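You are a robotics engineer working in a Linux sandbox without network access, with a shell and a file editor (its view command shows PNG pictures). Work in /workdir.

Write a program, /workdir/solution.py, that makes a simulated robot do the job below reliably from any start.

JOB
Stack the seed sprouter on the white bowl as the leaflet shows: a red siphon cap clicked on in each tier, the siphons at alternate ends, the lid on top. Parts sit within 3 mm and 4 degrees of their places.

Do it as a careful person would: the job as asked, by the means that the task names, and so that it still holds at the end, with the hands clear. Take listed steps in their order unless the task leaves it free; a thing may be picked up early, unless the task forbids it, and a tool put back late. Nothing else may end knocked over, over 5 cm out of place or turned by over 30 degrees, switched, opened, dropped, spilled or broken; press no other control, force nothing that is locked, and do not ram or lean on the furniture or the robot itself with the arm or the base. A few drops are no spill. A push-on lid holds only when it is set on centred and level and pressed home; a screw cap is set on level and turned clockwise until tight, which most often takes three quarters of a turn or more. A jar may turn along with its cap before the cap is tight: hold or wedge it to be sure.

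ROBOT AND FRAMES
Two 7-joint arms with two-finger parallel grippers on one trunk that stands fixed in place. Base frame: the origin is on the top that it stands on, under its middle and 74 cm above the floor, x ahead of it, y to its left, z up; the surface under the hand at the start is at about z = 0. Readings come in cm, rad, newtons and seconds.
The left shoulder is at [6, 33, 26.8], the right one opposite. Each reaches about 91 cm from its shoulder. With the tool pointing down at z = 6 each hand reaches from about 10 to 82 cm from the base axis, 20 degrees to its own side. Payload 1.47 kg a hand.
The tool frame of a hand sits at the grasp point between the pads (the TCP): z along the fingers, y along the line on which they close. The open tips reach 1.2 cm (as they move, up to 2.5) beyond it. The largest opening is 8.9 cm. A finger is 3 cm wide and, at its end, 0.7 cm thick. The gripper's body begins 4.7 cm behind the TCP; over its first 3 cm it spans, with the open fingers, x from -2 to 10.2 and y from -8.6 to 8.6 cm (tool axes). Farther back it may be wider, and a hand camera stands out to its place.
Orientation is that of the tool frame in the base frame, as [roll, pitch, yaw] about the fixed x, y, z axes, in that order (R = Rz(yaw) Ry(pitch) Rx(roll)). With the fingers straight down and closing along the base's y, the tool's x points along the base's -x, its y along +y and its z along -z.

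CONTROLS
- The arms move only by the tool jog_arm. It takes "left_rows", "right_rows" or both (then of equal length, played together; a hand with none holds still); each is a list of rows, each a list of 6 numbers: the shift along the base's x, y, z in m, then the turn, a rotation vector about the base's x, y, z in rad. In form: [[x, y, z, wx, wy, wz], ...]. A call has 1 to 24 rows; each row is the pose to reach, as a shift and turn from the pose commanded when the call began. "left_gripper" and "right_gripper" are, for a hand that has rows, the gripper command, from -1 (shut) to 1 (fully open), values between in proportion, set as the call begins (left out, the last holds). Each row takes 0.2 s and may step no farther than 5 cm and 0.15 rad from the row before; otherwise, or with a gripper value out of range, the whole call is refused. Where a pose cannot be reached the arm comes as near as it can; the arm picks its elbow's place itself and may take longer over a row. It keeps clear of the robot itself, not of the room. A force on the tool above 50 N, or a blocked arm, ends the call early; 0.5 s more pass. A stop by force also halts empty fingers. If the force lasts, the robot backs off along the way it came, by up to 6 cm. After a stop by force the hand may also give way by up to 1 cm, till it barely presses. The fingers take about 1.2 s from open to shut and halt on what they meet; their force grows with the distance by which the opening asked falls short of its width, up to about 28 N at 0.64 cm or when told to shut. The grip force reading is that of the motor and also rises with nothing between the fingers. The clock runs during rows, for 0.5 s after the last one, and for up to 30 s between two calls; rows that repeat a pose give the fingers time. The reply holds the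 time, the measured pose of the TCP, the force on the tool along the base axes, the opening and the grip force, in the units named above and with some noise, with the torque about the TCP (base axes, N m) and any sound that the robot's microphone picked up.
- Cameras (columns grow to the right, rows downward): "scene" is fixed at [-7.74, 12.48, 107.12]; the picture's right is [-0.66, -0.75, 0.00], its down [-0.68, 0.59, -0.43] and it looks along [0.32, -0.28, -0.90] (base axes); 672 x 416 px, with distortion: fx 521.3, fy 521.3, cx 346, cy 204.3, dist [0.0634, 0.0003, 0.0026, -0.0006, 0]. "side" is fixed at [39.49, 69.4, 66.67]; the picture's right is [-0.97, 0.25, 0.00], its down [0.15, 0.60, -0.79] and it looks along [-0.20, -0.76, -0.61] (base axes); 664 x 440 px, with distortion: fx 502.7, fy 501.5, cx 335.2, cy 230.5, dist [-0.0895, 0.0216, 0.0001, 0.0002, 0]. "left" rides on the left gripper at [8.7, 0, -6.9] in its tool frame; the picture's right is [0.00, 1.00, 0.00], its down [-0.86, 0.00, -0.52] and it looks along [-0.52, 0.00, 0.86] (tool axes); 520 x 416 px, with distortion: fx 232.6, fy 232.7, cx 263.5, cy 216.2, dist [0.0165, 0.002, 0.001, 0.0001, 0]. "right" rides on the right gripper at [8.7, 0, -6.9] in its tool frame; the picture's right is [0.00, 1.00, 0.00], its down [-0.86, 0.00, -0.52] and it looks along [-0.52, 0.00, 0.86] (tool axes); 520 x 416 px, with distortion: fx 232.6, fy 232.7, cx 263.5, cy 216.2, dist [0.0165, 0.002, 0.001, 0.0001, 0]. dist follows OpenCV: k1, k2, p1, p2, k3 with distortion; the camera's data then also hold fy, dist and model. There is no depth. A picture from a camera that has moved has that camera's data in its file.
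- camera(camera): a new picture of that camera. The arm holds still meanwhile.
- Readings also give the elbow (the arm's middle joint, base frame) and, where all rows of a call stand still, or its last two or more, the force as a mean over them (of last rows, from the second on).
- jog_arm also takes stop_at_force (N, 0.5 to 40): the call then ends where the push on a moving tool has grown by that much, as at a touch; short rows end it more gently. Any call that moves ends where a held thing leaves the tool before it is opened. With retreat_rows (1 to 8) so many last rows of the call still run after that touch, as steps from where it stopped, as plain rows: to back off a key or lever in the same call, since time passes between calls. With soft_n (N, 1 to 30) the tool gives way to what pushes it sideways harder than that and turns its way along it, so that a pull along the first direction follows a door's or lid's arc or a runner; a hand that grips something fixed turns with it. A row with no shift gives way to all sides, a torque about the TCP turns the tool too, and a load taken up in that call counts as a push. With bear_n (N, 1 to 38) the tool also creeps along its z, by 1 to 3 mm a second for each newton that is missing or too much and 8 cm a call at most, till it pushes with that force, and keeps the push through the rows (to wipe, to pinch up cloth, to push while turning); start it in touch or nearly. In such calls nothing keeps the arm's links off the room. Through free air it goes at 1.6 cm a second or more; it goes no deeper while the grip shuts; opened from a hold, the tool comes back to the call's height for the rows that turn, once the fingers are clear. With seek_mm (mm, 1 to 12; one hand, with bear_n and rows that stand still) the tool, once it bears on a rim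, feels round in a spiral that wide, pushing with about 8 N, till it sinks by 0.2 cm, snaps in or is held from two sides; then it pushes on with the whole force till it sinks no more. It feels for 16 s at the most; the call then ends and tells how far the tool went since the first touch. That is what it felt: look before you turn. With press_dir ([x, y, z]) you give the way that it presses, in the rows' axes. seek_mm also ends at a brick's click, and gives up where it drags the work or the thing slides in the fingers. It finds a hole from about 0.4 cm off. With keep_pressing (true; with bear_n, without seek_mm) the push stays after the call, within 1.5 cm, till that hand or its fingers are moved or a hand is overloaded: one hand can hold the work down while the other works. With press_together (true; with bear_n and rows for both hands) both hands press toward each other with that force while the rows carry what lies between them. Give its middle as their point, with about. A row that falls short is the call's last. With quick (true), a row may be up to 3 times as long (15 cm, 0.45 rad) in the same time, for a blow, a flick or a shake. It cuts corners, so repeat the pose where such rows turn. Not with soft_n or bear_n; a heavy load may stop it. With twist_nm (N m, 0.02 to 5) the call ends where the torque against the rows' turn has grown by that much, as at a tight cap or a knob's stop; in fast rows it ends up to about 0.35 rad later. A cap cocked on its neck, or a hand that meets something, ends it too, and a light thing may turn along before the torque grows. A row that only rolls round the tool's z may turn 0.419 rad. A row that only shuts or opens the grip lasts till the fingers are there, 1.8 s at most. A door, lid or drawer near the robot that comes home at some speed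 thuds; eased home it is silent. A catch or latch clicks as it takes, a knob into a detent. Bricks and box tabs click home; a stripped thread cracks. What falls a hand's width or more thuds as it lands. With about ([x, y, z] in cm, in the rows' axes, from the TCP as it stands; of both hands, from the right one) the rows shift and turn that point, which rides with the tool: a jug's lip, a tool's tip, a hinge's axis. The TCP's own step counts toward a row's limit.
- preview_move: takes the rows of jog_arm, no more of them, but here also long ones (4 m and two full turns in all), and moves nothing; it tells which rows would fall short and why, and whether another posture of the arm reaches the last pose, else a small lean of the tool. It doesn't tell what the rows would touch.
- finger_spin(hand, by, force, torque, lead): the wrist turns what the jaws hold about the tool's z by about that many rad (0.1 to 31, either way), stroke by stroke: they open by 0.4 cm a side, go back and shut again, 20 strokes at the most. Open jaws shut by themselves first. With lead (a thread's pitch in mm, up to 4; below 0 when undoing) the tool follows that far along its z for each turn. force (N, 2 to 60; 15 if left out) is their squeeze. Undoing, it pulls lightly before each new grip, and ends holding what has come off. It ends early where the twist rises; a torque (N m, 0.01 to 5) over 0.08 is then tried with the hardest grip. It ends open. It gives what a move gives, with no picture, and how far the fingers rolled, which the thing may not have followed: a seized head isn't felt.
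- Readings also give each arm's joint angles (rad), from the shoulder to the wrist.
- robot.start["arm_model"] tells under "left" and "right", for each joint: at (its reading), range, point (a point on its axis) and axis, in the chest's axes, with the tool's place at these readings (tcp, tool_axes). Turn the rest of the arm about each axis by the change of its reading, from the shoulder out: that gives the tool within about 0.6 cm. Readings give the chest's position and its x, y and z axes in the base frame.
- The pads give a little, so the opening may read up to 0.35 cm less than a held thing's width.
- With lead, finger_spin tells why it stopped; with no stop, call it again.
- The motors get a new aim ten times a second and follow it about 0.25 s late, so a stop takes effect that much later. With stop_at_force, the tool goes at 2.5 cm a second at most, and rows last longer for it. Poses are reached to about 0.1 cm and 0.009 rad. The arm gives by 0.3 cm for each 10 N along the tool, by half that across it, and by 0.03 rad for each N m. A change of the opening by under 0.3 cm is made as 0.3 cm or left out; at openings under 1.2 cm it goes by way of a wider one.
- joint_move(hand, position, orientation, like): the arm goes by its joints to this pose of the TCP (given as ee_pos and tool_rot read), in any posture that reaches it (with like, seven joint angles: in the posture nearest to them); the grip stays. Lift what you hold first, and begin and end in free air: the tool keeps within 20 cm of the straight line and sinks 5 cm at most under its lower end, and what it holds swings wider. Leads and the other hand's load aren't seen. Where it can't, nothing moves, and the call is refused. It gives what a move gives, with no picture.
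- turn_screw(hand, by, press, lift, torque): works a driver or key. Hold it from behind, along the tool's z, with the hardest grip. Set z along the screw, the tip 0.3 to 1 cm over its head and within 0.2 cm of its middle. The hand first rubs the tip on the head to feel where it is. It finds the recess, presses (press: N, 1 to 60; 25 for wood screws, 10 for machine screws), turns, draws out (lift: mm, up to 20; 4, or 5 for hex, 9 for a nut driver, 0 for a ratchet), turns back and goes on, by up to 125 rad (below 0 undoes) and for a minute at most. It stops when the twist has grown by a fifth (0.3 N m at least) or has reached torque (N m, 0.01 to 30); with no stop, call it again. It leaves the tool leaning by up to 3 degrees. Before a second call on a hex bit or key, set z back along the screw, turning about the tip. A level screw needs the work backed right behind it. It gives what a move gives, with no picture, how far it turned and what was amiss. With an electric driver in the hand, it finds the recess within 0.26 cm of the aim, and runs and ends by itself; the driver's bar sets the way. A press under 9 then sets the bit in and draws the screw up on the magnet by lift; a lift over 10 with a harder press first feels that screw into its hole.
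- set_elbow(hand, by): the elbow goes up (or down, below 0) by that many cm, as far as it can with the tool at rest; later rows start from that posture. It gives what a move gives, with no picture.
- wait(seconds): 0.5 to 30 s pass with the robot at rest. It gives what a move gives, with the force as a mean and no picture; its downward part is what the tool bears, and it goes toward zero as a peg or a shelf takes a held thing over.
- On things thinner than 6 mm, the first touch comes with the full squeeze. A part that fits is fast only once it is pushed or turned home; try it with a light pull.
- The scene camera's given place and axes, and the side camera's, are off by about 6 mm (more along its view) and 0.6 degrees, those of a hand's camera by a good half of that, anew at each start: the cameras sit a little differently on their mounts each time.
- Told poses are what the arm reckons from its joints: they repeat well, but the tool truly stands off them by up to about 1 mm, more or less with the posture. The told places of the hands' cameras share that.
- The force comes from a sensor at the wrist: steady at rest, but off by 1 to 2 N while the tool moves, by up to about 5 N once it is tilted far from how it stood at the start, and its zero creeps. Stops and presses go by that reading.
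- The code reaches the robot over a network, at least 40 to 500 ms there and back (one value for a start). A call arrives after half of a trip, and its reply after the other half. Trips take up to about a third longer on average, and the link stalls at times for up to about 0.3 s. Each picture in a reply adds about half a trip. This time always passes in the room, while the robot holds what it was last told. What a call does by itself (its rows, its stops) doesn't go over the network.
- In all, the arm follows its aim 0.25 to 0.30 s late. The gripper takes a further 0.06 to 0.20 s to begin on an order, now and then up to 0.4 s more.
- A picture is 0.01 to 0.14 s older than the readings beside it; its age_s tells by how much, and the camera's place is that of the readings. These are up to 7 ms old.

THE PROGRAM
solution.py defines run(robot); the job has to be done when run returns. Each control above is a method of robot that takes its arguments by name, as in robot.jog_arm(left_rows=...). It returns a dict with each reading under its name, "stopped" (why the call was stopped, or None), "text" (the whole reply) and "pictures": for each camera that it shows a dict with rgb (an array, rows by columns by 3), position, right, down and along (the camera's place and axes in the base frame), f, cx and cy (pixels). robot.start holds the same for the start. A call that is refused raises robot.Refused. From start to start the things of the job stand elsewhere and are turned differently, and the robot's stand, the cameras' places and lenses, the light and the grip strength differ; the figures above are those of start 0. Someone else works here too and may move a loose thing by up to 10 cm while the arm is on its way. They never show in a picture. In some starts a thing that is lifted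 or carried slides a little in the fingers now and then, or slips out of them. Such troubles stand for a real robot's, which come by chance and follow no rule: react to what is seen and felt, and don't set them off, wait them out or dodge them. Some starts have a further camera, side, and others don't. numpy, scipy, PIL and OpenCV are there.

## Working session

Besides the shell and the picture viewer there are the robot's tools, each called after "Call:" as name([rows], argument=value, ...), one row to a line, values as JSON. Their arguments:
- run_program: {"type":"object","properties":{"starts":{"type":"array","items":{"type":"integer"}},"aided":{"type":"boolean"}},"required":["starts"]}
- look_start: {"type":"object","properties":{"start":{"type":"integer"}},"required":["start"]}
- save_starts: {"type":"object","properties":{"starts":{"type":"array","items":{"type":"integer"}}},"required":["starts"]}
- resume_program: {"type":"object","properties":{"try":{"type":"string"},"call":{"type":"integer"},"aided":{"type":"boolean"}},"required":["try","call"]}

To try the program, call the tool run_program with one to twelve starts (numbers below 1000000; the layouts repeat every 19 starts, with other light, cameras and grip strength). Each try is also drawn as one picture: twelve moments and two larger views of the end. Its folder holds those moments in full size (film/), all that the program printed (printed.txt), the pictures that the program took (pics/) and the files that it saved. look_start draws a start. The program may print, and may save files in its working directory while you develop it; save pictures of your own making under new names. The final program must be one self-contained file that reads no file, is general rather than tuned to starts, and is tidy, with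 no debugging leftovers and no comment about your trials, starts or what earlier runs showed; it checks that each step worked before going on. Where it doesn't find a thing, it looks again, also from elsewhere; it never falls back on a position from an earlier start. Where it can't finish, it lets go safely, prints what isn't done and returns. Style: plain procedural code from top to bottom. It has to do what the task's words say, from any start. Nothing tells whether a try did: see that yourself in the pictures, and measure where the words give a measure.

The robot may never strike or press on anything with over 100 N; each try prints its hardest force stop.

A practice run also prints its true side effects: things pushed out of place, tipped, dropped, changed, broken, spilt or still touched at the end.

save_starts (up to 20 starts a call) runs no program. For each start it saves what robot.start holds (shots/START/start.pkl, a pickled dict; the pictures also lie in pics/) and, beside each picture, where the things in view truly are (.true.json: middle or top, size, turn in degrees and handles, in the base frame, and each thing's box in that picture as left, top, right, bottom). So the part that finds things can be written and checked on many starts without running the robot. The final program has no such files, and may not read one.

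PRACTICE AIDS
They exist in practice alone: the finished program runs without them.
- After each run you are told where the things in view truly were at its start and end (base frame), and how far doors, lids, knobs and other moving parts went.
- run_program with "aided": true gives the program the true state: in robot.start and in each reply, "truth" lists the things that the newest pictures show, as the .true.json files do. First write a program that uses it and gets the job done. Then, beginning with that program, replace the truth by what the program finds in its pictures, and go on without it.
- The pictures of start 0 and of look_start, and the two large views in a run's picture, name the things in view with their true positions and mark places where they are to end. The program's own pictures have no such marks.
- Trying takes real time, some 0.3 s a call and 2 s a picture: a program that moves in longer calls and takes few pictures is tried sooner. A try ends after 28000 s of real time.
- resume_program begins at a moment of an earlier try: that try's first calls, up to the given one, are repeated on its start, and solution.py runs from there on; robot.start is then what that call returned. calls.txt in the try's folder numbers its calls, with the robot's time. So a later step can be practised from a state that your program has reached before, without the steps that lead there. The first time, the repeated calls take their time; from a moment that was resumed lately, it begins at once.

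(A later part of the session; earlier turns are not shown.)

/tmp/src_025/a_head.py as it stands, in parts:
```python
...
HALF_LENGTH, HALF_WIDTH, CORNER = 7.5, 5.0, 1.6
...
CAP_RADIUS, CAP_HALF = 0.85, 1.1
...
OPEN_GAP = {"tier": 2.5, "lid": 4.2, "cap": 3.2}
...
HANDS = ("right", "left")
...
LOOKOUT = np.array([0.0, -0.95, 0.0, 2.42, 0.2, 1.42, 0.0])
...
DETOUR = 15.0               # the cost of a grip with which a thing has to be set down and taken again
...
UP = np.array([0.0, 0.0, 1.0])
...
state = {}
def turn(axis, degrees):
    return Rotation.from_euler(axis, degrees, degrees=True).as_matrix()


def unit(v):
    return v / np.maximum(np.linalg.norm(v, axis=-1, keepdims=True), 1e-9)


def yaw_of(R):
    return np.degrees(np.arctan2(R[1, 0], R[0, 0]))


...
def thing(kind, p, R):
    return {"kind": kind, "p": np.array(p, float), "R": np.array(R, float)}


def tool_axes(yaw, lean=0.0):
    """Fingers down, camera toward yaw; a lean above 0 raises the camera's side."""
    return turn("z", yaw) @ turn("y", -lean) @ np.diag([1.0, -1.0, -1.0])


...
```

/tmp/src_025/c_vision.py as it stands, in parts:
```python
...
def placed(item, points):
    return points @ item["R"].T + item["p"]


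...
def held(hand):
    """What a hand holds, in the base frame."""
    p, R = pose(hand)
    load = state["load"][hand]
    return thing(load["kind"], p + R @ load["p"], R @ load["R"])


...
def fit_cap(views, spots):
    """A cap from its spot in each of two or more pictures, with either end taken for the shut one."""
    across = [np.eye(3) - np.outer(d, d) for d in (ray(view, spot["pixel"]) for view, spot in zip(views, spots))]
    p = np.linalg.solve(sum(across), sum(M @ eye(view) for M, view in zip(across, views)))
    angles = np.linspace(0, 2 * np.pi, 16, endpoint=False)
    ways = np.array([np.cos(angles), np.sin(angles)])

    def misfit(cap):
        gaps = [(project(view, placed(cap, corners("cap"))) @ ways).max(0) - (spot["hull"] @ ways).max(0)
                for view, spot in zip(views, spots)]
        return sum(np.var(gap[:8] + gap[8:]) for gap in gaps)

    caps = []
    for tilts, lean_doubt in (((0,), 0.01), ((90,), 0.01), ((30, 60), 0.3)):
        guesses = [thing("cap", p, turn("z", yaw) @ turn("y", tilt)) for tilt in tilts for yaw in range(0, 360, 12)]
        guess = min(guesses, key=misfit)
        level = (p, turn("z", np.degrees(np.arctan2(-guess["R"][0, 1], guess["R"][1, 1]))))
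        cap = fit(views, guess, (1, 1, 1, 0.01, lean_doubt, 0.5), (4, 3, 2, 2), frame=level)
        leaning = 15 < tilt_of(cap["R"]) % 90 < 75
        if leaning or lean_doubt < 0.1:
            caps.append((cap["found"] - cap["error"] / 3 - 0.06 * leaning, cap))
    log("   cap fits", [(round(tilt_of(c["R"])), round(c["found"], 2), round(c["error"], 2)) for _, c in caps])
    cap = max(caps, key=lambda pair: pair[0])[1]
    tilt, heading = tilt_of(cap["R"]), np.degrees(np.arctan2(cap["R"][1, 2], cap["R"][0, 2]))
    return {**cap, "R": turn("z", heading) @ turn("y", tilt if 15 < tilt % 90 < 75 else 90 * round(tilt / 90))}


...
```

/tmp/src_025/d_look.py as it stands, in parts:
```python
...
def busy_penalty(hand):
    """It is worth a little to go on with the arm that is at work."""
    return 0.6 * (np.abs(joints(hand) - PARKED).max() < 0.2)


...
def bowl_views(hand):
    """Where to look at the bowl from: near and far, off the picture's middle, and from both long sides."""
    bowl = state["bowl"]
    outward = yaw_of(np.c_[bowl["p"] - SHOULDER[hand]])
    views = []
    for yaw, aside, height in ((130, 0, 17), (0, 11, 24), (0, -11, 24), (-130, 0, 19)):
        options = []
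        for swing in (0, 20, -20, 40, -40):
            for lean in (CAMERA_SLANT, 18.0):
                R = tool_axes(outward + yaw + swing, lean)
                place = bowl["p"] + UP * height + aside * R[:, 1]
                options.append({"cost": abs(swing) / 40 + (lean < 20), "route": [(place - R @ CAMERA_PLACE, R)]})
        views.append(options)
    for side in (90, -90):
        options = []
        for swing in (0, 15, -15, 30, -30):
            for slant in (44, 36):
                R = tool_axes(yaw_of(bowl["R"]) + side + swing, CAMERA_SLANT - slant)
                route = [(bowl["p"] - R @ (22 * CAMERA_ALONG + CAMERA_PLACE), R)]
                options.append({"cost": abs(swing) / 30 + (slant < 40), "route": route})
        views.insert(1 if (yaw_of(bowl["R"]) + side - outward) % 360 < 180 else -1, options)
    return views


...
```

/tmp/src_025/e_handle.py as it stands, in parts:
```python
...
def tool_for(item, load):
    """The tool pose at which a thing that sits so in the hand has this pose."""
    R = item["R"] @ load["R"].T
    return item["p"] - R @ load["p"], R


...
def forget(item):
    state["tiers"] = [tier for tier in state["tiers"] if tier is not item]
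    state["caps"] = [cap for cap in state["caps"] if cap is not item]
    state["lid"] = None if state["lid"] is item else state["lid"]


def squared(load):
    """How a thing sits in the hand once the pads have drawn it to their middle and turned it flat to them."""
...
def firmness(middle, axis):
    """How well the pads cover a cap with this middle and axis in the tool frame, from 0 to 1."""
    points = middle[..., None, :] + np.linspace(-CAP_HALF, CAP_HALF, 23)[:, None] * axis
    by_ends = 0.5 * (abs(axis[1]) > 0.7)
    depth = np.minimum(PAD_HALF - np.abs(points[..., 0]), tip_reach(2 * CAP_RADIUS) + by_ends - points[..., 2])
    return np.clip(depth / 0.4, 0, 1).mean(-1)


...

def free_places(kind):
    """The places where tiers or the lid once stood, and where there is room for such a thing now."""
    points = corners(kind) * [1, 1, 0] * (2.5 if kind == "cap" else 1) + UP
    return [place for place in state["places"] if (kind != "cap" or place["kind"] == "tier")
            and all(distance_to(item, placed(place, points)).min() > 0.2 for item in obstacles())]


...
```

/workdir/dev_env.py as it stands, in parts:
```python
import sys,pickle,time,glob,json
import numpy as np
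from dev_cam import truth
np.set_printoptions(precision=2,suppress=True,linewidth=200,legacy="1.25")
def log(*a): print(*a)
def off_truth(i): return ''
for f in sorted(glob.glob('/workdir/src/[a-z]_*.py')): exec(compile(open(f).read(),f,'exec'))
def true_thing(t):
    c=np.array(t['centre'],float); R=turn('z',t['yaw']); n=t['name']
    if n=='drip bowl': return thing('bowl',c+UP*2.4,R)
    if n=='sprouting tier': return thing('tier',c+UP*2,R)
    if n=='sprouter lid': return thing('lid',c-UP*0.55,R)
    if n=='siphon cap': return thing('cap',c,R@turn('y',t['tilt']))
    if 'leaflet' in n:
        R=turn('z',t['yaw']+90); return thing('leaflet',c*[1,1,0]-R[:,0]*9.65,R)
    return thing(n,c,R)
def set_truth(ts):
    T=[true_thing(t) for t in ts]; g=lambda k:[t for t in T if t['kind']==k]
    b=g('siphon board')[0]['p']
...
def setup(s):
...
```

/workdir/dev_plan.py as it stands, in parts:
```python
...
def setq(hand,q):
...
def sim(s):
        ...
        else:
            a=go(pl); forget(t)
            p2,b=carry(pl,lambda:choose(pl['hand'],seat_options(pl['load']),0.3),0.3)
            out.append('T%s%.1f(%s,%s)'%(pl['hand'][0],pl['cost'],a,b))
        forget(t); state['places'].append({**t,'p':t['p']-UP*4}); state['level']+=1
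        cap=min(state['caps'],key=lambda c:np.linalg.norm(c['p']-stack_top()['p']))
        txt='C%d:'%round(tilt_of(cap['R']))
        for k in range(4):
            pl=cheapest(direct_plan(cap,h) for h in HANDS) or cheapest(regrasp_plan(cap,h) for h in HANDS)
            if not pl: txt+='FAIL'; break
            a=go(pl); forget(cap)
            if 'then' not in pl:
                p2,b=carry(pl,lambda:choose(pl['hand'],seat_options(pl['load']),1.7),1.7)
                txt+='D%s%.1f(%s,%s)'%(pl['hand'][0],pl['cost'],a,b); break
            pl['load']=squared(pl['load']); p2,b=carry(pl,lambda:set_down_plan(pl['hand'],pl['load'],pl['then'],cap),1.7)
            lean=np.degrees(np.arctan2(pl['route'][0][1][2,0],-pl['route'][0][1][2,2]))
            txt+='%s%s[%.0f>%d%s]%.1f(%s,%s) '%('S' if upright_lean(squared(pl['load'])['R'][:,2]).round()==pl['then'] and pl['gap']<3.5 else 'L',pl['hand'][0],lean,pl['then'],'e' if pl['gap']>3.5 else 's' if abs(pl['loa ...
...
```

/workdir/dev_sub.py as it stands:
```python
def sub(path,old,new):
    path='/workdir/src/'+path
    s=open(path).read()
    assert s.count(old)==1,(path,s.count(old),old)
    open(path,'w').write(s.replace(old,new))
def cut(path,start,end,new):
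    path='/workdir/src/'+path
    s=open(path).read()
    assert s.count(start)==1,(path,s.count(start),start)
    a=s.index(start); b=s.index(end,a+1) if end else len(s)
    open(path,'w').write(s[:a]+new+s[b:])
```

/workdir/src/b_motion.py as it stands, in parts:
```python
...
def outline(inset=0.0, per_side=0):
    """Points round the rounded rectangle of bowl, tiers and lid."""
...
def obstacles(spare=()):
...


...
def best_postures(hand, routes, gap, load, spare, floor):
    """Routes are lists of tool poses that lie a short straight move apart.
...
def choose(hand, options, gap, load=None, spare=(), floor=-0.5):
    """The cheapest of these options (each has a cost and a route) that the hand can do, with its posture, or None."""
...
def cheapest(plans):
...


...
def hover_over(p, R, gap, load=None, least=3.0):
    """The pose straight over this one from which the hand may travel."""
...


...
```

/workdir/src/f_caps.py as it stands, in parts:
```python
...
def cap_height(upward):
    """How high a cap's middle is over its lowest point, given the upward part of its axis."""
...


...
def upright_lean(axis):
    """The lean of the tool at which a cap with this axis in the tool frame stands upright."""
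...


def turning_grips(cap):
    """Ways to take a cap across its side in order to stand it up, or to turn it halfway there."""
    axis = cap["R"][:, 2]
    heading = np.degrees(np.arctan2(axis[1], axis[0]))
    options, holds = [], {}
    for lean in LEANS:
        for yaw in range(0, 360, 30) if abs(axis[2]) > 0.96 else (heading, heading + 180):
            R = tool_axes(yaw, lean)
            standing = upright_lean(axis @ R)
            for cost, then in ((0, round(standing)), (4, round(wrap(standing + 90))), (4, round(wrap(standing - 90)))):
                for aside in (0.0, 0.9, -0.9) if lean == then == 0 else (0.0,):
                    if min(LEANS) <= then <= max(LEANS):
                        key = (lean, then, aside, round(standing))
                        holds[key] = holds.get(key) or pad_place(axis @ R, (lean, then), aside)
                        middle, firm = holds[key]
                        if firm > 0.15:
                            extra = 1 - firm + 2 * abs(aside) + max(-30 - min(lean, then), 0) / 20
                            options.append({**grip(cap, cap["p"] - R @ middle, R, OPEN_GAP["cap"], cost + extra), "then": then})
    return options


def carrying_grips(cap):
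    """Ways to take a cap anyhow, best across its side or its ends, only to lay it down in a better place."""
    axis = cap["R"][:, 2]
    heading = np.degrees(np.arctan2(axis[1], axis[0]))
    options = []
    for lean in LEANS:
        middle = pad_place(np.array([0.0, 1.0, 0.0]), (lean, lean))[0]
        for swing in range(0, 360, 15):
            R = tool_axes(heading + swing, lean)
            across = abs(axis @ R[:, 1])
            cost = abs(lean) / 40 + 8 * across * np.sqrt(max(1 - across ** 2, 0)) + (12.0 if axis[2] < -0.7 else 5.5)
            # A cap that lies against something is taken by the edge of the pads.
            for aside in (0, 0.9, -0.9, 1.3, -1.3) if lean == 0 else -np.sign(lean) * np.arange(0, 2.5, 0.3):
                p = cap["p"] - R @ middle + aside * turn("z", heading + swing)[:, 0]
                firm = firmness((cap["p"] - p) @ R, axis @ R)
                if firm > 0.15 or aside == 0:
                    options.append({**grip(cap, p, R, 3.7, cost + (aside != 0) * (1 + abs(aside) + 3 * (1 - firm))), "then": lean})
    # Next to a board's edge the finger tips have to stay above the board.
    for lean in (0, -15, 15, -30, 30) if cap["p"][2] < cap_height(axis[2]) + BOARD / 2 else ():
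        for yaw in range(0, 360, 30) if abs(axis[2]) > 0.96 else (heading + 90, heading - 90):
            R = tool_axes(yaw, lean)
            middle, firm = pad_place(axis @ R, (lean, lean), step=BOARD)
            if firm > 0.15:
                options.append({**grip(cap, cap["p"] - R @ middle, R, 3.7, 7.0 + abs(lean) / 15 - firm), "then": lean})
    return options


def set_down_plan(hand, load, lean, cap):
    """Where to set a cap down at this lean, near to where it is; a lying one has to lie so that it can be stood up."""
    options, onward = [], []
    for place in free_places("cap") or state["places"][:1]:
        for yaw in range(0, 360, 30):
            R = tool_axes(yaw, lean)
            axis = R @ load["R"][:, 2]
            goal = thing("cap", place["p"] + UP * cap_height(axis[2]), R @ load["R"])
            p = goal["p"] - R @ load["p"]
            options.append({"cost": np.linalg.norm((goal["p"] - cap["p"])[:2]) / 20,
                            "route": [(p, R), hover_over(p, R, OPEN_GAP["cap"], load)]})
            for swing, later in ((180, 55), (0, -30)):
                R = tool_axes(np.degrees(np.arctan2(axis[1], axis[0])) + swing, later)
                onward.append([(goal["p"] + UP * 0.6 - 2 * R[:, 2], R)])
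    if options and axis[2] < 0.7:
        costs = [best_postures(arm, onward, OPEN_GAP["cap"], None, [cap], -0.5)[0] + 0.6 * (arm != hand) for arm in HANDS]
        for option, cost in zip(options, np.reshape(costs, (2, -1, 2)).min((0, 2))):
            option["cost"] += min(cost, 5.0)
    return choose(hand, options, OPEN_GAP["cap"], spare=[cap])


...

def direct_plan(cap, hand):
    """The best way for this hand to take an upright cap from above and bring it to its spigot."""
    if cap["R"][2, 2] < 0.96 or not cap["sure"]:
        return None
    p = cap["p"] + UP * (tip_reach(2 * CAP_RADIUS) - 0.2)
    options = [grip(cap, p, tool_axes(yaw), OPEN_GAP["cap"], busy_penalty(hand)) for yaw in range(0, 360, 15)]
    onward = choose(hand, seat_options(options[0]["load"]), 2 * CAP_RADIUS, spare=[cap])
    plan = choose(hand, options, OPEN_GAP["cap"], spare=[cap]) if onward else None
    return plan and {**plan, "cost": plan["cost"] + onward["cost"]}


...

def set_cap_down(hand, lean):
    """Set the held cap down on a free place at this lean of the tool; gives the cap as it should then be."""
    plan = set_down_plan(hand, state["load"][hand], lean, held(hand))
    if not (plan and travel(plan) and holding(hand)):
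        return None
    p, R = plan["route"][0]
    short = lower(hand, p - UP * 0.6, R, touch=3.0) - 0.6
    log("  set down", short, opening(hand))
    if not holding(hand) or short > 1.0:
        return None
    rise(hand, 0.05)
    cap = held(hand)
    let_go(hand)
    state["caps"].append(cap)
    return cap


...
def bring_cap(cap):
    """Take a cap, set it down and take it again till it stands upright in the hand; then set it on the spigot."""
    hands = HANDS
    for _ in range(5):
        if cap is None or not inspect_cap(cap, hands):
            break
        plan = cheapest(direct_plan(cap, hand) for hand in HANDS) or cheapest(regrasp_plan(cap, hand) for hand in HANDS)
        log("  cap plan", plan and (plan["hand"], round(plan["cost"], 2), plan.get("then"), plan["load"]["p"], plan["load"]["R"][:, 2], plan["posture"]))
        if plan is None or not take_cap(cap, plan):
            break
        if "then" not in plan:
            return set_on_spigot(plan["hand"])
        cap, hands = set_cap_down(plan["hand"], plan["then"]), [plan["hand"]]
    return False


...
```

```bash
cd /workdir && python - <<'E'
from dev_sub import sub,cut
cut('f_caps.py','def set_down_plan(','def direct_plan(','''def set_down_plan(hand, load, lean, cap, spots):
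    """On which of these spots to set a cap down at this lean: near to where it is, and if it lies, handy to stand up."""
    axis = tool_axes(0, lean) @ load["R"][:, 2]
    swing = heading_of(axis) if abs(axis[2]) < 0.7 else 0.0
    options = []
    for place, heading, onward in spots:
        R = tool_axes(heading - swing, lean)
        p = place + UP * cap_height(axis[2]) - R @ load["p"]
        options.append({"cost": np.linalg.norm((place - cap["p"])[:2]) / 20 + onward * (axis[2] < 0.7),
                        "route": [(p, R), hover_over(p, R, OPEN_GAP["cap"], load)]})
    return choose(hand, options, OPEN_GAP["cap"], spare=[cap])


def cap_spots(cap):
    """Free places and headings to lay a cap on, each with what it then costs to stand the cap up."""
    spots = [(place["p"], heading, 0.0) for place in free_places("cap", [cap]) or state["places"][:1]
             for heading in range(0, 360, 30)]
    lying = [thing("cap", place + UP * CAP_RADIUS, turn("z", heading) @ turn("y", 90)) for place, heading, _ in spots]
    costs = np.full(len(spots), DETOUR)
    for option in turning_grips(lying[0]) if spots else ():
        poses = [tool_for(goal, option["load"]) for goal in lying]
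        routes = [[(p, R), hover_over(p, R, option["gap"], option["load"])] for p, R in poses]
        for hand in HANDS if abs(upright_lean(option["load"]["R"][:, 2]) - option["then"]) < 1 else ():
            down = set_down_plan(hand, option["load"], option["then"], lying[0], spots)
            if down:
                costs = np.minimum(costs, best_postures(hand, routes, 3.5, None, [cap], -0.5)[0] + down["cost"] + 0.6)
    return [(place, heading, cost) for (place, heading, _), cost in zip(spots, costs)]


def regrasp_plan(cap):
    """The best way to take a cap and set it down nearer to upright."""
    options = [option for option in turning_grips(cap) + carrying_grips(cap) if option["cost"] < np.inf]
    spots, best = cap_spots(cap), None
    for hand in HANDS if options else ():
        costs, postures = best_postures(hand, [option["route"] for option in options], 3.5, None, [cap], -0.5)
        costs += [option["cost"] + busy_penalty(hand) for option in options]
        onward = {}
        for k in np.argsort(costs):
            if costs[k] + 0.3 > (best["cost"] if best else 1e3):
                break
            option, load = options[k], squared(options[k]["load"])
            key = (option["then"], *np.round(load["R"][:, 2], 1))
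            if key not in onward:
                onward[key] = set_down_plan(hand, load, option["then"], cap, spots)
            if onward[key]:
                cost = costs[k] + onward[key]["cost"]
                best = cheapest([best, {**option, "cost": cost, "hand": hand, "posture": postures[k], "spots": spots}])
    return best


''')
sub('f_caps.py','''def set_cap_down(hand, lean):''','''def set_cap_down(hand, lean, spots):''')
sub('f_caps.py','set_down_plan(hand, state["load"][hand], lean, held(hand))','set_down_plan(hand, state["load"][hand], lean, held(hand), spots)')
sub('f_caps.py','or cheapest(regrasp_plan(cap, hand) for hand in HANDS)','or regrasp_plan(cap)')
sub('f_caps.py','set_cap_down(plan["hand"], plan["then"])','set_cap_down(plan["hand"], plan["then"], plan["spots"])')
sub('e_handle.py','def free_places(kind):','def free_places(kind, spare=()):')
sub('e_handle.py','placed(place, points)).min() > 0.2 for item in obstacles())]','placed(place, points)).min() > 0.2 for item in obstacles(spare))]')
sub('a_head.py','''def yaw_of(R):
    return np.degrees(np.arctan2(R[1, 0], R[0, 0]))
''','''def heading_of(v):
    return np.degrees(np.arctan2(v[1], v[0]))


def yaw_of(R):
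    return heading_of(R[:, 0])
''')
E
sed -i 's/heading = np.degrees(np.arctan2(axis\[1\], axis\[0\]))/heading = heading_of(axis)/' src/f_caps.py
sed -i 's/outward = yaw_of(np.c_\[bowl\["p"\] - SHOULDER\[hand\]\])/outward = heading_of(bowl["p"] - SHOULDER[hand])/' src/d_look.py
sed -i 's/tilt, heading = tilt_of(cap\["R"\]), np.degrees(np.arctan2(cap\["R"\]\[1, 2\], cap\["R"\]\[0, 2\]))/tilt, heading = tilt_of(cap["R"]), heading_of(cap["R"][:, 2])/' src/c_vision.py
grep -n "heading_of\|arctan2" src/*.py | cut -c1-170
sed -i 's/cheapest(regrasp_plan(cap,h) for h in HANDS)/regrasp_plan(cap)/; s/pl\[.then.\],cap),1.7)/pl["then"],cap,pl["spots"]),1.7)/' dev_plan.py
(python dev_plan.py 0 1 2 3 4 5 6 7 8 9 > /tmp/p1.txt 2>&1 &  python dev_plan.py 10 11 12 13 14 15 16 17 18 > /tmp/p2.txt 2>&1; wait); cat /tmp/p1.txt /tmp/p2.txt | sed 's/T[lr][0-9.]*([^)]*) | //g' | cut -c1-420
```

```text
src/a_head.py:89:def heading_of(v):
src/a_head.py:90:    return np.degrees(np.arctan2(v[1], v[0]))
src/a_head.py:94:    return heading_of(R[:, 0])
src/b_motion.py:41:    heading = np.arctan2(w[:, 1], w[:, 0])
src/b_motion.py:42:    pitch = np.arctan2(R[:, 0, 2] * np.cos(heading) + R[:, 1, 2] * np.sin(heading), R[:, 2, 2]) % (2 * np.pi)
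src/b_motion.py:47:        q2 = 1.394 - np.arctan2(w[:, 2], out) - np.arccos((29.77 ** 2 + d * d - 35.12 ** 2) / (2 * 29.77 * d))
src/b_motion.py:52:        q[:, 6] = MIRROR[hand] * np.arctan2(rest[:, 1, 0] - rest[:, 0, 1], rest[:, 0, 0] + rest[:, 1, 1])
src/c_vision.py:370:        level = (p, turn("z", np.degrees(np.arctan2(-guess["R"][0, 1], guess["R"][1, 1]))))
src/c_vision.py:377:    tilt, heading = tilt_of(cap["R"]), heading_of(cap["R"][:, 2])
src/d_look.py:145:    outward = heading_of(bowl["p"] - SHOULDER[hand])
src/f_caps.py:25:    return np.degrees(np.arctan2(axis[0], -axis[2]))
src/f_caps.py:31:    heading = heading_of(axis)
src/f_caps.py:52:    heading = heading_of(axis)
src/f_caps.py:79:    swing = heading_of(axis) if abs(axis[2]) < 0.7 else 0.0
0 C0:Sl[-30>-30]2.4(1,1 z8 L16) Dl0.3(1,1 z14 L22) | C90:Sl[-40>50]3.6(1,3 z12 L22) Dl0.5(2,1 z17 L22) | C90:Lr[-30>-30e]11.5(1,1 z8 L16) Sr[60>-30]2.5(2,2 z9 L31) Dl1.2(2,1 z21 L25) | Lidr1.0(2,2 z27 L50) 6s
1 C90:Lr[0>0]7.2(1,1 z7 L12) Sl[50>-40]3.7(2,2 z14 L24) Dl0.4(2,1 z14 L18) | C0:Dl0.3(1,1 z17 L26) | C90:Sl[50>-40]3.1(1,2 z11 L21) Dl0.4(2,1 z21 L25) | Lidr1.1(1,1 z27 L41) 5s
2 C90:Sr[-40>50]3.0(2,2 z9 L14) Dr0.6(2,1 z14 L17) | C90:Lr[-15>-15]8.0(1,1 z8 L15) Sl[50>-40]3.8(2,1 z8 L1) Dl0.4(2,1 z17 L23) | C180:Ll[0>0e]11.2(1,1 z7 L22) Ll[-30>60]10.6(2,6 z9 L52) Sl[-30>60]2.3(2,2 z11 L32) Dl1.0(2,2 z21 L24) | Lidr1.0(1,2 z27 L47) 10s
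3 C90:Lr[0>0]7.8(1,1 z7 L11) Sr[60>-30]2.5(2,4 z9 L18) Dr0.6(1,1 z14 L17) | C0:Dl1.1(1,1 z17 L29) | C90:Sr[-40>50]5.4(1,3 z10 L27) Dr0.8(2,2 z21 L23) | Lidr0.5(1,1 z27 L35) 5s
4 C90:Sl[-30>60]3.0(1,2 z9 L16) Dl0.7(2,1 z14 L23) | C90:Sl[-30>60]2.5(1,2 z11 L18) Dl0.7(2,2 z17 L33) | C180:Ll[-30>60]8.7(1,2 z11 L23) Sl[-30>60]1.7(3,2 z14 L23) Dl1.2(2,1 z21 L22) | Lidl0.5(1,1 z28 L43) 6s
5 C0:Dr0.3(1,1 z14 L24) | C90:Sl[-30>60]3.7(1,4 z9 L14) Dl0.7(2,1 z17 L19) | C90:Sl[-30>60]3.4(2,2 z14 L32) Dl0.7(2,1 z21 L21) | Lidr0.9(1,1 z27 L42) 4s
6 C90:Sr[-30>60]2.7(2,2 z8 L16) Dr0.6(2,1 z14 L19) | C90:Sr[-30>60]2.7(2,3 z9 L19) Dr0.6(2,1 z17 L20) | C90:Sr[-30>60]3.5(1,2 z11 L30) Dr0.6(2,2 z21 L24) | Lidr0.4(1,1 z27 L48) 5s
7 C90:Lr[0>0]7.8(2,1 z7 L12) Sr[60>-30]2.6(2,2 z11 L9) Dr0.4(1,1 z14 L17) | C0:Dl1.3(1,1 z17 L26) | C90:Sr[-30>60]4.3(1,2 z9 L25) Dr0.5(2,2 z21 L23) | Lidr0.4(1,1 z27 L46) 5s
8 C90:Lr[0>0]7.3(1,1 z7 L12) Sr[60>-30]3.0(3,2 z9 L17) Dr0.4(1,1 z14 L22) | C0:Dl1.1(2,1 z17 L30) | C90:Sl[60>-30]4.9(2,2 z14 L33) Dl0.4(2,1 z21 L25) | Lidl0.5(1,1 z27 L47) 4s
9 C90:Sr[-40>50]3.2(2,2 z12 L19) Dr0.4(2,1 z14 L23) | C90:Sr[-30>60]2.8(2,3 z9 L34) Dr0.6(2,1 z17 L20) | C90:Ll[-15>-15]9.0(2,1 z7 L25) Sl[50>-40]3.1(3,4 z9 L19) Dl0.5(2,1 z21 L26) | Lidr0.9(1,1 z27 L41) 6s
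tier 30 [13.92 17.32 17.32 19.09] [27.89 33.1  38.42 42.86] [1.   1.75 2.   2.  ]
capR 35 [ 8.99 11.31 12.99 14.21] [18.69 25.19 31.96 51.7 ] [2.  2.  3.6 6. ]
cap 30 [17.32 20.72 20.72 20.72] [23.14 25.08 26.71 33.05] [1. 1. 2. 2.]
lid 10 [26.72 26.72 26.94 27.66] [44.74 47.16 47.9  50.33] [1. 1. 2. 2.]
10 C0:Dl1.3(2,1 z14 L22) | C90:Lr[-30>-30]8.4(2,1 z8 L16) Sr[-30>60]3.0(2,2 z9 L33) Dr0.6(3,1 z17 L19) | C90:Lr[-40>-40e]12.3(2,1 z9 L23) Sr[-30>60]2.7(1,2 z9 L3) Dr0.6(3,2 z21 L23) | Lidr0.6(1,1 z27 L46) 6s
11 C90:Lr[0>0]6.6(1,1 z7 L10) Sr[-30>60]2.2(1,2 z9 L29) Dr0.6(2,1 z14 L17) | C0:Dl1.2(2,1 z17 L25) | C90:Lr[-30>-30]10.6(1,2 z9 L25) Sl[-40>50]3.8(2,2 z9 L14) Dl0.6(2,1 z21 L21) | Lidl0.6(1,1 z28 L46) 6s
12 C0:Dl1.1(1,1 z14 L23) | C0:Dl0.3(1,1 z17 L30) | C121:Ll[-15>-15e]10.4(1,1 z7 L20) Ll[30>-1]7.7(2,2 z9 L3) Sl[-40>50]3.2(2,2 z9 L16) Dl0.6(2,2 z21 L25) | Lidl0.5(1,1 z27 L44) 6s
13 C0:Dr0.7(1,1 z14 L22) | C90:Lr[0>0]6.9(1,1 z8 L14) Sl[60>-30]2.6(1,2 z14 L24) Dl0.4(2,1 z17 L21) | C90:Sl[-30>60]4.0(2,2 z14 L34) Dl0.5(2,1 z21 L23) | Lidl0.5(1,1 z28 L49) 6s
14 C90:Sr[-30>60]2.9(2,2 z12 L18) Dr0.8(2,1 z14 L21) | C0:Dl1.5(2,1 z17 L26) | C90:Sr[-30>60]3.9(1,2 z16 L31) Dr0.8(2,1 z21 L25) | Lidr0.5(1,1 z27 L41) 3s
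15 C90:Sr[60>-30]2.7(2,2 z9 L14) Dr0.3(1,1 z14 L18) | C90:Ll[0>0]7.7(2,1 z7 L11) Sr[50>-40]3.8(1,2 z9 L18) Dr0.3(2,1 z17 L19) | C90:Ll[15>15]8.8(2,1 z7 L19) Sr[60>-30]3.1(2,2 z9 L33) Dr0.4(2,2 z21 L23) | Lidr0.4(1,1 z27 L40) 8s
16 C90:Lr[-15>-15]8.1(1,1 z8 L13) Sr[-40>50]2.6(1,2 z11 L9) Dr0.6(2,1 z14 L18) | C0:Dl1.3(1,1 z17 L30) | C90:Sr[-30>60]4.2(1,2 z8 L16) Dr0.6(2,2 z21 L23) | Lidr0.5(1,1 z27 L46) 5s
17 C90:Lr[0>0]7.0(1,1 z7 L13) Sr[-30>60]2.5(1,2 z9 L6) Dr0.7(2,2 z14 L25) | C0:Dl1.2(2,1 z17 L28) | C90:Ll[-30>-30]10.1(1,1 z8 L23) Sl[50>-40]2.7(3,4 z9 L19) Dl0.4(2,1 z21 L22) | Lidr1.0(1,1 z27 L36) 6s
18 C90:Sl[-30>60]5.1(1,6 z18 L31) Dl0.6(2,1 z14 L25) | C0:Dl2.1(2,1 z18 L34) | C90:Lr[-30>-30]9.6(1,2 z9 L22) Sl[-30>60]3.4(2,4 z9 L21) Dl0.7(2,1 z21 L28) | Lidl0.5(1,1 z27 L43) 5s
tier 27 [14.04 17.32 17.32 18.03] [27.82 33.86 39.33 45.44] [1.  1.5 2.  2. ]
capR 31 [ 8.95  9.31 13.89 18.12] [18.34 23.42 31.16 34.22] [2. 2. 2. 6.]
cap 27 [17.32 20.72 20.72 20.72] [23.05 25.2  28.74 33.72] [1. 1. 2. 2.]
lid 9 [26.72 27.31 27.88 28.14] [44.42 46.26 47.   49.19] [1. 1. 1. 1.]
```

```bash
cd /workdir && python - <<'E'
from dev_sub import sub,cut
sub('f_caps.py','option["then"], lying[0], spots)','option["then"], cap, spots)')
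sub('f_caps.py',''' + (12.0 if axis[2] < -0.7 else 5.5)''',''' + 5.5''')
sub('f_caps.py','''        options.append({"cost": np.linalg.norm((place - cap["p"])[:2]) / 20 + onward * (axis[2] < 0.7),
                        "route": [(p, R), hover_over(p, R, OPEN_GAP["cap"], load)]})
''','''        cost = np.linalg.norm((place - cap["p"])[:2]) / 20 + (0 if axis[2] > 0.7 else onward if axis[2] > -0.7 else 10)
        options.append({"cost": cost, "route": [(p, R), hover_over(p, R, OPEN_GAP["cap"], load)]})
''')
E
cat > dev_near.py <<'E'
from dev_plan import *
def scene(s,level):
    setup(s); state.update(failed=[],places=[],clicked=0,astray=None,unreached={'left':[],'right':[]}); setq('right',LOOKOUT)
    for k in range(level):
        caps=np.mean([c['p'] for c in state['caps']],0); t=min(state['tiers'],key=lambda t:np.linalg.norm(t['p']-caps)); forget(t)
        state['places'].append({**t,'p':t['p']-UP*4}); state['level']+=1
    state['caps']=[]
def against(what,rng):
    if what=='stack':
        b=state['bowl']; o=outline(0,8); k=rng.integers(len(o)); pt=o[k]; n=unit(np.sign(pt)*np.maximum(np.abs(pt)-[HALF_LENGTH-CORNER,HALF_WIDTH-CORNER],0))
        pt=placed(b,np.r_[pt,0]); n=b['R']@np.r_[n,0]
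    else:
        L=state['leaflet']
        if what=='front': pt=placed(L,np.array([0,rng.uniform(-21,21),0])); n=-L['R'][:,0]
        else: sg=rng.choice([-1,1]); pt=placed(L,np.array([rng.uniform(0,8),sg*21,0])); n=sg*L['R'][:,1]
    a=rng.choice([90,90,rng.uniform(0,90),rng.uniform(0,90),0])*rng.choice([-1,1]); gap=rng.choice([0,0,0.5,1.5])
    d=CAP_HALF*np.cos(np.radians(a))+CAP_RADIUS*abs(np.sin(np.radians(a)))+gap
    cap=thing('cap',(pt+n*d)*[1,1,0]+UP*CAP_RADIUS,turn('z',heading_of(n)+a+rng.choice([0,180]))@turn('y',90)); cap['sure']=True
    return cap,a,gap,heading_of(n)
if __name__=='__main__':
    what=sys.argv[1]; rng=np.random.default_rng(int(sys.argv[2])); ok=0; N=int(sys.argv[3])
    for i in range(N):
        s=int(rng.integers(19)); level=int(rng.integers(1,4)); scene(s,level)
        cap,a,gap,hn=against(what,rng); state['caps']=[cap]; t0=time.time()
        pl=regrasp_plan(cap); ok+=pl is not None
        txt='NONE'
        if pl:
            R=pl['route'][0][1]; txt='%s cost %.1f lean %.0f firm %.2f across %.2f'%(pl['hand'],pl['cost'],np.degrees(np.arctan2(R[2,0],-R[2,2])),firmness(pl['load']['p'],pl['load']['R'][:,2]),abs(pl['load']['R'][1,2]))
        print(s,'level',level,cap['p'][:2],'normal %.0f'%hn,'angle %.0f'%a,'gap',gap,txt,'%.1fs'%(time.time()-t0),flush=True)
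    print(what,ok,'of',N)
E
(python dev_near.py stack 0 40 > /tmp/n1.txt 2>&1 & (python dev_near.py front 0 20; python dev_near.py side 0 20) > /tmp/n2.txt 2>&1; wait); cat /tmp/n1.txt /tmp/n2.txt
```

```text
16 level 2 [35.79  8.12] normal 71 angle -90 gap 1.5 right cost 11.5 lean -30 firm 1.00 across 1.00 1.2s
17 level 2 [35.36 10.59] normal 125 angle 66 gap 0.0 right cost 13.3 lean 15 firm 1.00 across 1.00 0.7s
12 level 1 [39.1  -5.84] normal -30 angle 0 gap 0.0 right cost 15.2 lean 15 firm 0.49 across 0.00 0.4s
16 level 1 [33.94  7.3 ] normal 101 angle -27 gap 0.0 right cost 15.7 lean -15 firm 0.49 across 0.00 0.6s
0 level 3 [32.9  -3.16] normal 23 angle -35 gap 1.5 right cost 11.5 lean -30 firm 1.00 across 1.00 1.2s
18 level 2 [32.5  8.8] normal 4 angle -62 gap 1.5 right cost 12.7 lean 30 firm 1.00 across 1.00 1.0s
10 level 3 [25.94 15.98] normal 88 angle 28 gap 1.5 right cost 11.9 lean -30 firm 1.00 across 1.00 1.2s
17 level 2 [43.73  4.69] normal 35 angle 29 gap 0.5 NONE 0.6s
14 level 2 [17.87 -6.62] normal -169 angle -0 gap 0.0 NONE 0.5s
15 level 2 [22.95 -2.34] normal -154 angle -90 gap 0.5 left cost 12.6 lean -30 firm 1.00 across 1.00 0.7s
10 level 1 [25.17 14.2 ] normal 103 angle 72 gap 0.0 NONE 0.4s
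7 level 3 [42.09 -4.01] normal 1 angle -0 gap 1.5 right cost 20.6 lean 50 firm 0.47 across 0.87 1.0s
16 level 1 [27.64 -5.73] normal 161 angle 0 gap 0.5 right cost 11.8 lean -15 firm 0.75 across 0.00 0.6s
17 level 2 [41.95  8.06] normal 35 angle -90 gap 1.5 right cost 11.5 lean 15 firm 1.00 across 1.00 0.9s
6 level 3 [25.58  0.33] normal -162 angle -0 gap 0.0 NONE 0.6s
10 level 1 [28.95 14.46] normal 43 angle 66 gap 1.5 NONE 0.8s
3 level 1 [ 35.31 -13.61] normal -80 angle 87 gap 0.0 right cost 13.2 lean 15 firm 1.00 across 1.00 0.5s
16 level 1 [ 34.84 -10.88] normal -109 angle 86 gap 0.0 left cost 13.3 lean -15 firm 1.00 across 1.00 0.5s
7 level 3 [42.27 -1.39] normal 1 angle -21 gap 1.5 right cost 13.2 lean -30 firm 0.96 across 0.97 1.3s
5 level 2 [28.85 12.32] normal 137 angle -84 gap 1.5 right cost 10.2 lean 15 firm 1.00 across 1.00 0.9s
3 level 2 [47.91 -1.94] normal 10 angle -90 gap 1.5 left cost 15.8 lean 15 firm 1.00 across 0.87 0.8s
9 level 3 [ 38.04 -12.38] normal -54 angle -76 gap 0.5 right cost 13.5 lean -30 firm 0.96 across 0.97 0.7s
4 level 2 [32.47 14.15] normal 113 angle -0 gap 0.0 right cost 4.7 lean 50 firm 0.29 across 0.00 0.5s
16 level 1 [44.05 -1.68] normal -19 angle 0 gap 1.5 right cost 9.6 lean 15 firm 0.79 across 0.00 0.8s
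14 level 3 [29.73  6.09] normal 86 angle -26 gap 1.5 right cost 9.0 lean -30 firm 0.46 across 0.00 1.1s
11 level 3 [25.41  1.28] normal -99 angle 90 gap 0.0 left cost 15.6 lean -30 firm 0.37 across 1.00 0.5s
17 level 1 [23.24  1.14] normal -175 angle 82 gap 1.5 right cost 11.3 lean 0 firm 0.75 across 1.00 0.8s
7 level 3 [ 30.02 -12.9 ] normal -119 angle -90 gap 0.0 left cost 13.7 lean -30 firm 0.75 across 1.00 0.6s
9 level 1 [ 39.94 -12.42] normal -54 angle -11 gap 1.5 right cost 3.2 lean 60 firm 0.39 across 0.00 0.9s
1 level 2 [39.42 11.66] normal 58 angle 39 gap 0.5 right cost 15.2 lean -30 firm 0.25 across 0.50 0.9s
0 level 1 [ 15.   -12.95] normal -172 angle -90 gap 0.5 left cost 17.2 lean -15 firm 0.99 across 0.97 0.5s
6 level 2 [ 38.3  -10.52] normal -72 angle 90 gap 0.0 right cost 13.4 lean 15 firm 1.00 across 1.00 0.6s
5 level 3 [29.6  13.11] normal 122 angle 0 gap 1.5 right cost 9.0 lean -30 firm 0.46 across 0.00 1.0s
4 level 2 [26.04  5.64] normal -157 angle -0 gap 0.5 right cost 12.0 lean 15 firm 0.75 across 0.00 0.6s
16 level 3 [32.24  6.99] normal 131 angle 52 gap 0.5 right cost 13.5 lean -30 firm 0.96 across 0.97 0.9s
9 level 1 [42.   -6.51] normal 21 angle -88 gap 0.5 left cost 12.1 lean 15 firm 1.00 across 1.00 0.6s
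14 level 3 [ 23.04 -14.12] normal -124 angle -29 gap 0.5 left cost 16.2 lean -30 firm 0.88 across 0.87 0.7s
3 level 2 [45.03  0.14] normal 70 angle -90 gap 0.5 right cost 10.7 lean -30 firm 1.00 across 1.00 0.7s
10 level 3 [20.25 -4.02] normal -122 angle 90 gap 0.5 left cost 18.4 lean -30 firm 0.67 across 0.87 0.7s
1 level 1 [38.33 11.35] normal 58 angle 79 gap 0.0 right cost 14.4 lean -15 firm 1.00 across 1.00 0.5s
stack 35 of 40
16 level 2 [ 50.9  -10.47] normal -180 angle 90 gap 0.5 NONE 0.5s
9 level 2 [49.97  1.05] normal -178 angle 90 gap 0.5 NONE 0.5s
7 level 3 [ 52.2  -18.89] normal -180 angle 90 gap 0.0 NONE 0.9s
1 level 1 [46.92 -1.13] normal -178 angle 90 gap 0.5 NONE 0.4s
4 level 2 [50.34  8.64] normal 178 angle 90 gap 1.5 right cost 12.0 lean 30 firm 1.00 across 1.00 0.6s
15 level 3 [47.13 -1.25] normal -179 angle 0 gap 0.0 NONE 0.5s
8 level 2 [40.54 28.43] normal 178 angle 32 gap 0.0 right cost 20.7 lean -15 firm 0.22 across 0.71 0.9s
13 level 2 [51.77 -6.87] normal -177 angle -90 gap 0.5 left cost 16.7 lean 50 firm 0.43 across 1.00 0.5s
0 level 1 [41.66  4.53] normal 177 angle 22 gap 0.0 NONE 0.7s
12 level 2 [ 44.1  -14.59] normal -180 angle -72 gap 1.5 left cost 13.1 lean -15 firm 1.00 across 1.00 1.0s
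10 level 2 [39.83 -6.29] normal -177 angle -0 gap 1.5 left cost 11.9 lean -30 firm 0.28 across 0.00 0.9s
16 level 1 [49.36 17.77] normal -180 angle 33 gap 1.5 right cost 16.4 lean -15 firm 0.77 across 0.50 0.9s
7 level 2 [51.95 19.79] normal -180 angle 0 gap 0.0 right cost 19.2 lean 60 firm 0.22 across 0.00 0.9s
11 level 3 [38.85 19.72] normal -180 angle 68 gap 0.0 NONE 0.5s
1 level 2 [46.96 11.98] normal -178 angle -90 gap 0.0 NONE 0.5s
18 level 3 [40.6  29.55] normal -180 angle 90 gap 1.5 right cost 12.1 lean 0 firm 1.00 across 1.00 0.9s
6 level 1 [52.75 19.67] normal 177 angle -90 gap 0.0 NONE 0.8s
16 level 3 [50.88 16.99] normal -180 angle -49 gap 0.0 right cost 18.8 lean -15 firm 0.41 across 0.71 1.0s
13 level 1 [51.15  9.67] normal -177 angle 0 gap 0.0 NONE 0.4s
1 level 3 [46.67  2.65] normal -178 angle 84 gap 0.5 NONE 0.5s
front 9 of 20
16 level 2 [52.58 22.55] normal 90 angle 90 gap 1.5 left cost 14.3 lean -15 firm 1.00 across 1.00 1.0s
11 level 3 [44.4  43.53] normal 90 angle -73 gap 0.0 NONE 0.8s
10 level 1 [42.  28.9] normal 93 angle -49 gap 0.0 NONE 0.8s
8 level 2 [ 41.53 -11.33] normal -92 angle 90 gap 1.5 right cost 13.3 lean 15 firm 1.00 across 1.00 1.0s
8 level 3 [47.61 33.93] normal 88 angle 0 gap 0.0 NONE 0.8s
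2 level 2 [55.78 14.18] normal 92 angle 44 gap 0.0 NONE 0.9s
10 level 2 [43.17 28.94] normal 93 angle 53 gap 0.0 NONE 0.8s
16 level 1 [ 57.24 -23.  ] normal -90 angle 8 gap 0.0 NONE 0.9s
15 level 3 [ 51.25 -19.87] normal -89 angle 90 gap 1.5 right cost 16.2 lean -30 firm 0.37 across 1.00 1.1s
4 level 3 [ 55.26 -10.37] normal -92 angle 8 gap 1.5 right cost 13.7 lean 60 firm 0.34 across 0.00 1.1s
17 level 3 [55.39 27.15] normal 90 angle 90 gap 0.5 NONE 0.9s
17 level 2 [ 55.49 -17.3 ] normal -90 angle 0 gap 0.0 NONE 0.9s
11 level 3 [46.11 -2.48] normal -90 angle -45 gap 1.5 right cost 16.6 lean -30 firm 0.80 across 0.71 1.1s
7 level 1 [58.74 24.05] normal 90 angle 90 gap 1.5 left cost 19.6 lean -30 firm 0.37 across 1.00 0.8s
12 level 3 [53.66 21.95] normal 90 angle -90 gap 0.0 NONE 1.1s
18 level 2 [49.53 32.  ] normal 90 angle 0 gap 0.0 NONE 0.8s
18 level 1 [ 46.49 -12.56] normal -90 angle 84 gap 0.5 NONE 0.7s
11 level 2 [45.8  -1.95] normal -90 angle 90 gap 1.5 right cost 15.8 lean -30 firm 0.37 across 1.00 1.0s
5 level 1 [ 53.67 -22.44] normal -91 angle 0 gap 1.5 right cost 4.3 lean 60 firm 0.39 across 0.00 0.8s
10 level 3 [ 44.92 -16.72] normal -87 angle -90 gap 1.5 right cost 13.9 lean 15 firm 1.00 across 1.00 1.0s
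side 9 of 20
```

```bash
cd /workdir && ls && wc -l src/*.py && cat build.py dev_wrap.py
```

```text
build.py
dev_balls.py
dev_c7.py
dev_c8.py
dev_cam.py
dev_carry.py
dev_cov.py
dev_drift.py
dev_ends.py
dev_ends2.py
dev_ends3.py
dev_env.py
dev_fit0.py
dev_h1.py
dev_h2.py
dev_h3.py
dev_held.py
dev_kin.py
dev_l2.py
dev_leaf.py
dev_like.py
dev_list.py
dev_log.sh
dev_m.py
dev_near.py
dev_pic.py
dev_plan.py
dev_ref.py
dev_rel.py
dev_set.py
dev_show.py
dev_slips.py
dev_sph.py
dev_sub.py
dev_sum.py
dev_t1.py
dev_tape.py
dev_v1.py
dev_v2.py
dev_v3.py
dev_wrap.py
dev_x.py
ends.pkl
ex1.py
ex2.py
ex3.py
ex4.py
ex5.py
ex6.py
ex7.py
ex8.py
ex9.py
ex_fault.py
ex_up.py
lib0.py
lib1.py
lib2.py
pics
runs
shots
solution.py
src
start0
v
  126 src/a_head.py
  439 src/b_motion.py
  426 src/c_vision.py
  289 src/d_look.py
  340 src/e_handle.py
  248 src/f_caps.py
   74 src/g_run.py
 1942 total
import sys,glob,re
mode=sys.argv[1]
parts=[open(f).read().rstrip('\n') for f in sorted(glob.glob('/workdir/src/[a-z]_*.py'))]
text='\n\n\n'.join(parts)+'\n'
if mode=='dev':
    for f in sys.argv[2:]: text+='\n\n'+open(f).read()
    text+=open('/workdir/dev_wrap.py').read()
else:
    text=''.join(l for l in text.splitlines(True) if not l.lstrip().startswith('log('))
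compile(text,'solution.py','exec')
open('/workdir/solution.py','w').write(text)
print(mode,len(text.splitlines()),'lines')

# ---- development harness (not part of the final program)
import pickle as _pickle, time as _time, traceback as _tb
np.set_printoptions(precision=2, suppress=True, linewidth=220, legacy="1.25")
_LOG = open('log.txt', 'w')
class _Rec:
    def __init__(self, robot):
        self._r = robot; self.start = robot.start; self.Refused = robot.Refused; self.tape = []; self.truth = robot.start.get('truth')
        self._keep('start', {}, robot.start)
    def _keep(self, name, kw, reply):
        r = {k: v for k, v in reply.items() if k != 'pictures'}
        r['pictures'] = {c: {k: (v if k != 'rgb' else int(v.astype(np.int64).sum())) for k, v in p.items()} for c, p in (reply.get('pictures') or {}).items()}
        self.tape.append((name, kw, r))
    def __getattr__(self, name):
        f = getattr(self._r, name)
        def g(**kw):
            try: reply = f(**kw)
            except self.Refused as e:
                self.tape.append((name, kw, str(e))); raise
            self._keep(name, kw, reply)
            if name == 'camera': self.truth = reply.get('truth')
            if reply.get('stopped') and 'stop_at_force' not in kw: log('   STOPPED', name, reply['stopped'])
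            for l in reply.get('text', '').split('\n'):
                if 'leant' in l: log('   LEANT', l); print('LEANT', len(self.tape) - 1, l)
            if 'heard' in reply.get('text', ''): log('   HEARD', [l for l in reply['text'].split('\n') if 'heard' in l], reply.get('heard'))
            return reply
        return g
def log(*a):
    r = state.get('robot')
    print('[%d %.0fs]' % (len(r.tape) - 1, state['read'].get('clock', 0)) if hasattr(r, 'tape') else '', *[round(float(x), 2) if isinstance(x, (float, np.floating)) else x for x in a], flush=True, file=_LOG)
def off_truth(item):
    t = getattr(state['robot'], 'truth', None)
    if not t: return ''
    name, dz = {'bowl': ('drip bowl', 2.4), 'tier': ('sprouting tier', 2), 'lid': ('sprouter lid', -0.55), 'cap': ('siphon cap', 0)}[item['kind']]
    mid = item['p'] - item['R'][:, 2] * dz
    c = [x for x in t if x['name'] == name]
    if not c: return ''
    x = min(c, key=lambda x: np.linalg.norm(mid - x['centre']))
    return 'ERR %s yaw %.0f tilt %s' % (mid - x['centre'], wrap(yaw_of(item['R']) - x['yaw']) if item['kind'] != 'cap' else 0, x['tilt'])
_run = run
def run(robot):
    rec = _Rec(robot); t0 = _time.process_time()
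    try:
        import signal as _sg
        def _late(*a): raise TimeoutError('dev watchdog')
        _sg.signal(_sg.SIGPROF, _late); _sg.setitimer(_sg.ITIMER_PROF, 400)
    except Exception as e: print('no watchdog', e)
    try: _run(rec)
    except Exception: print(_tb.format_exc())
    finally:
        print('cpu', round(_time.process_time() - t0, 1))
        if getattr(robot, 'replaying', 0) is not True: _pickle.dump(rec.tape, open('tape.pkl', 'wb'))
```

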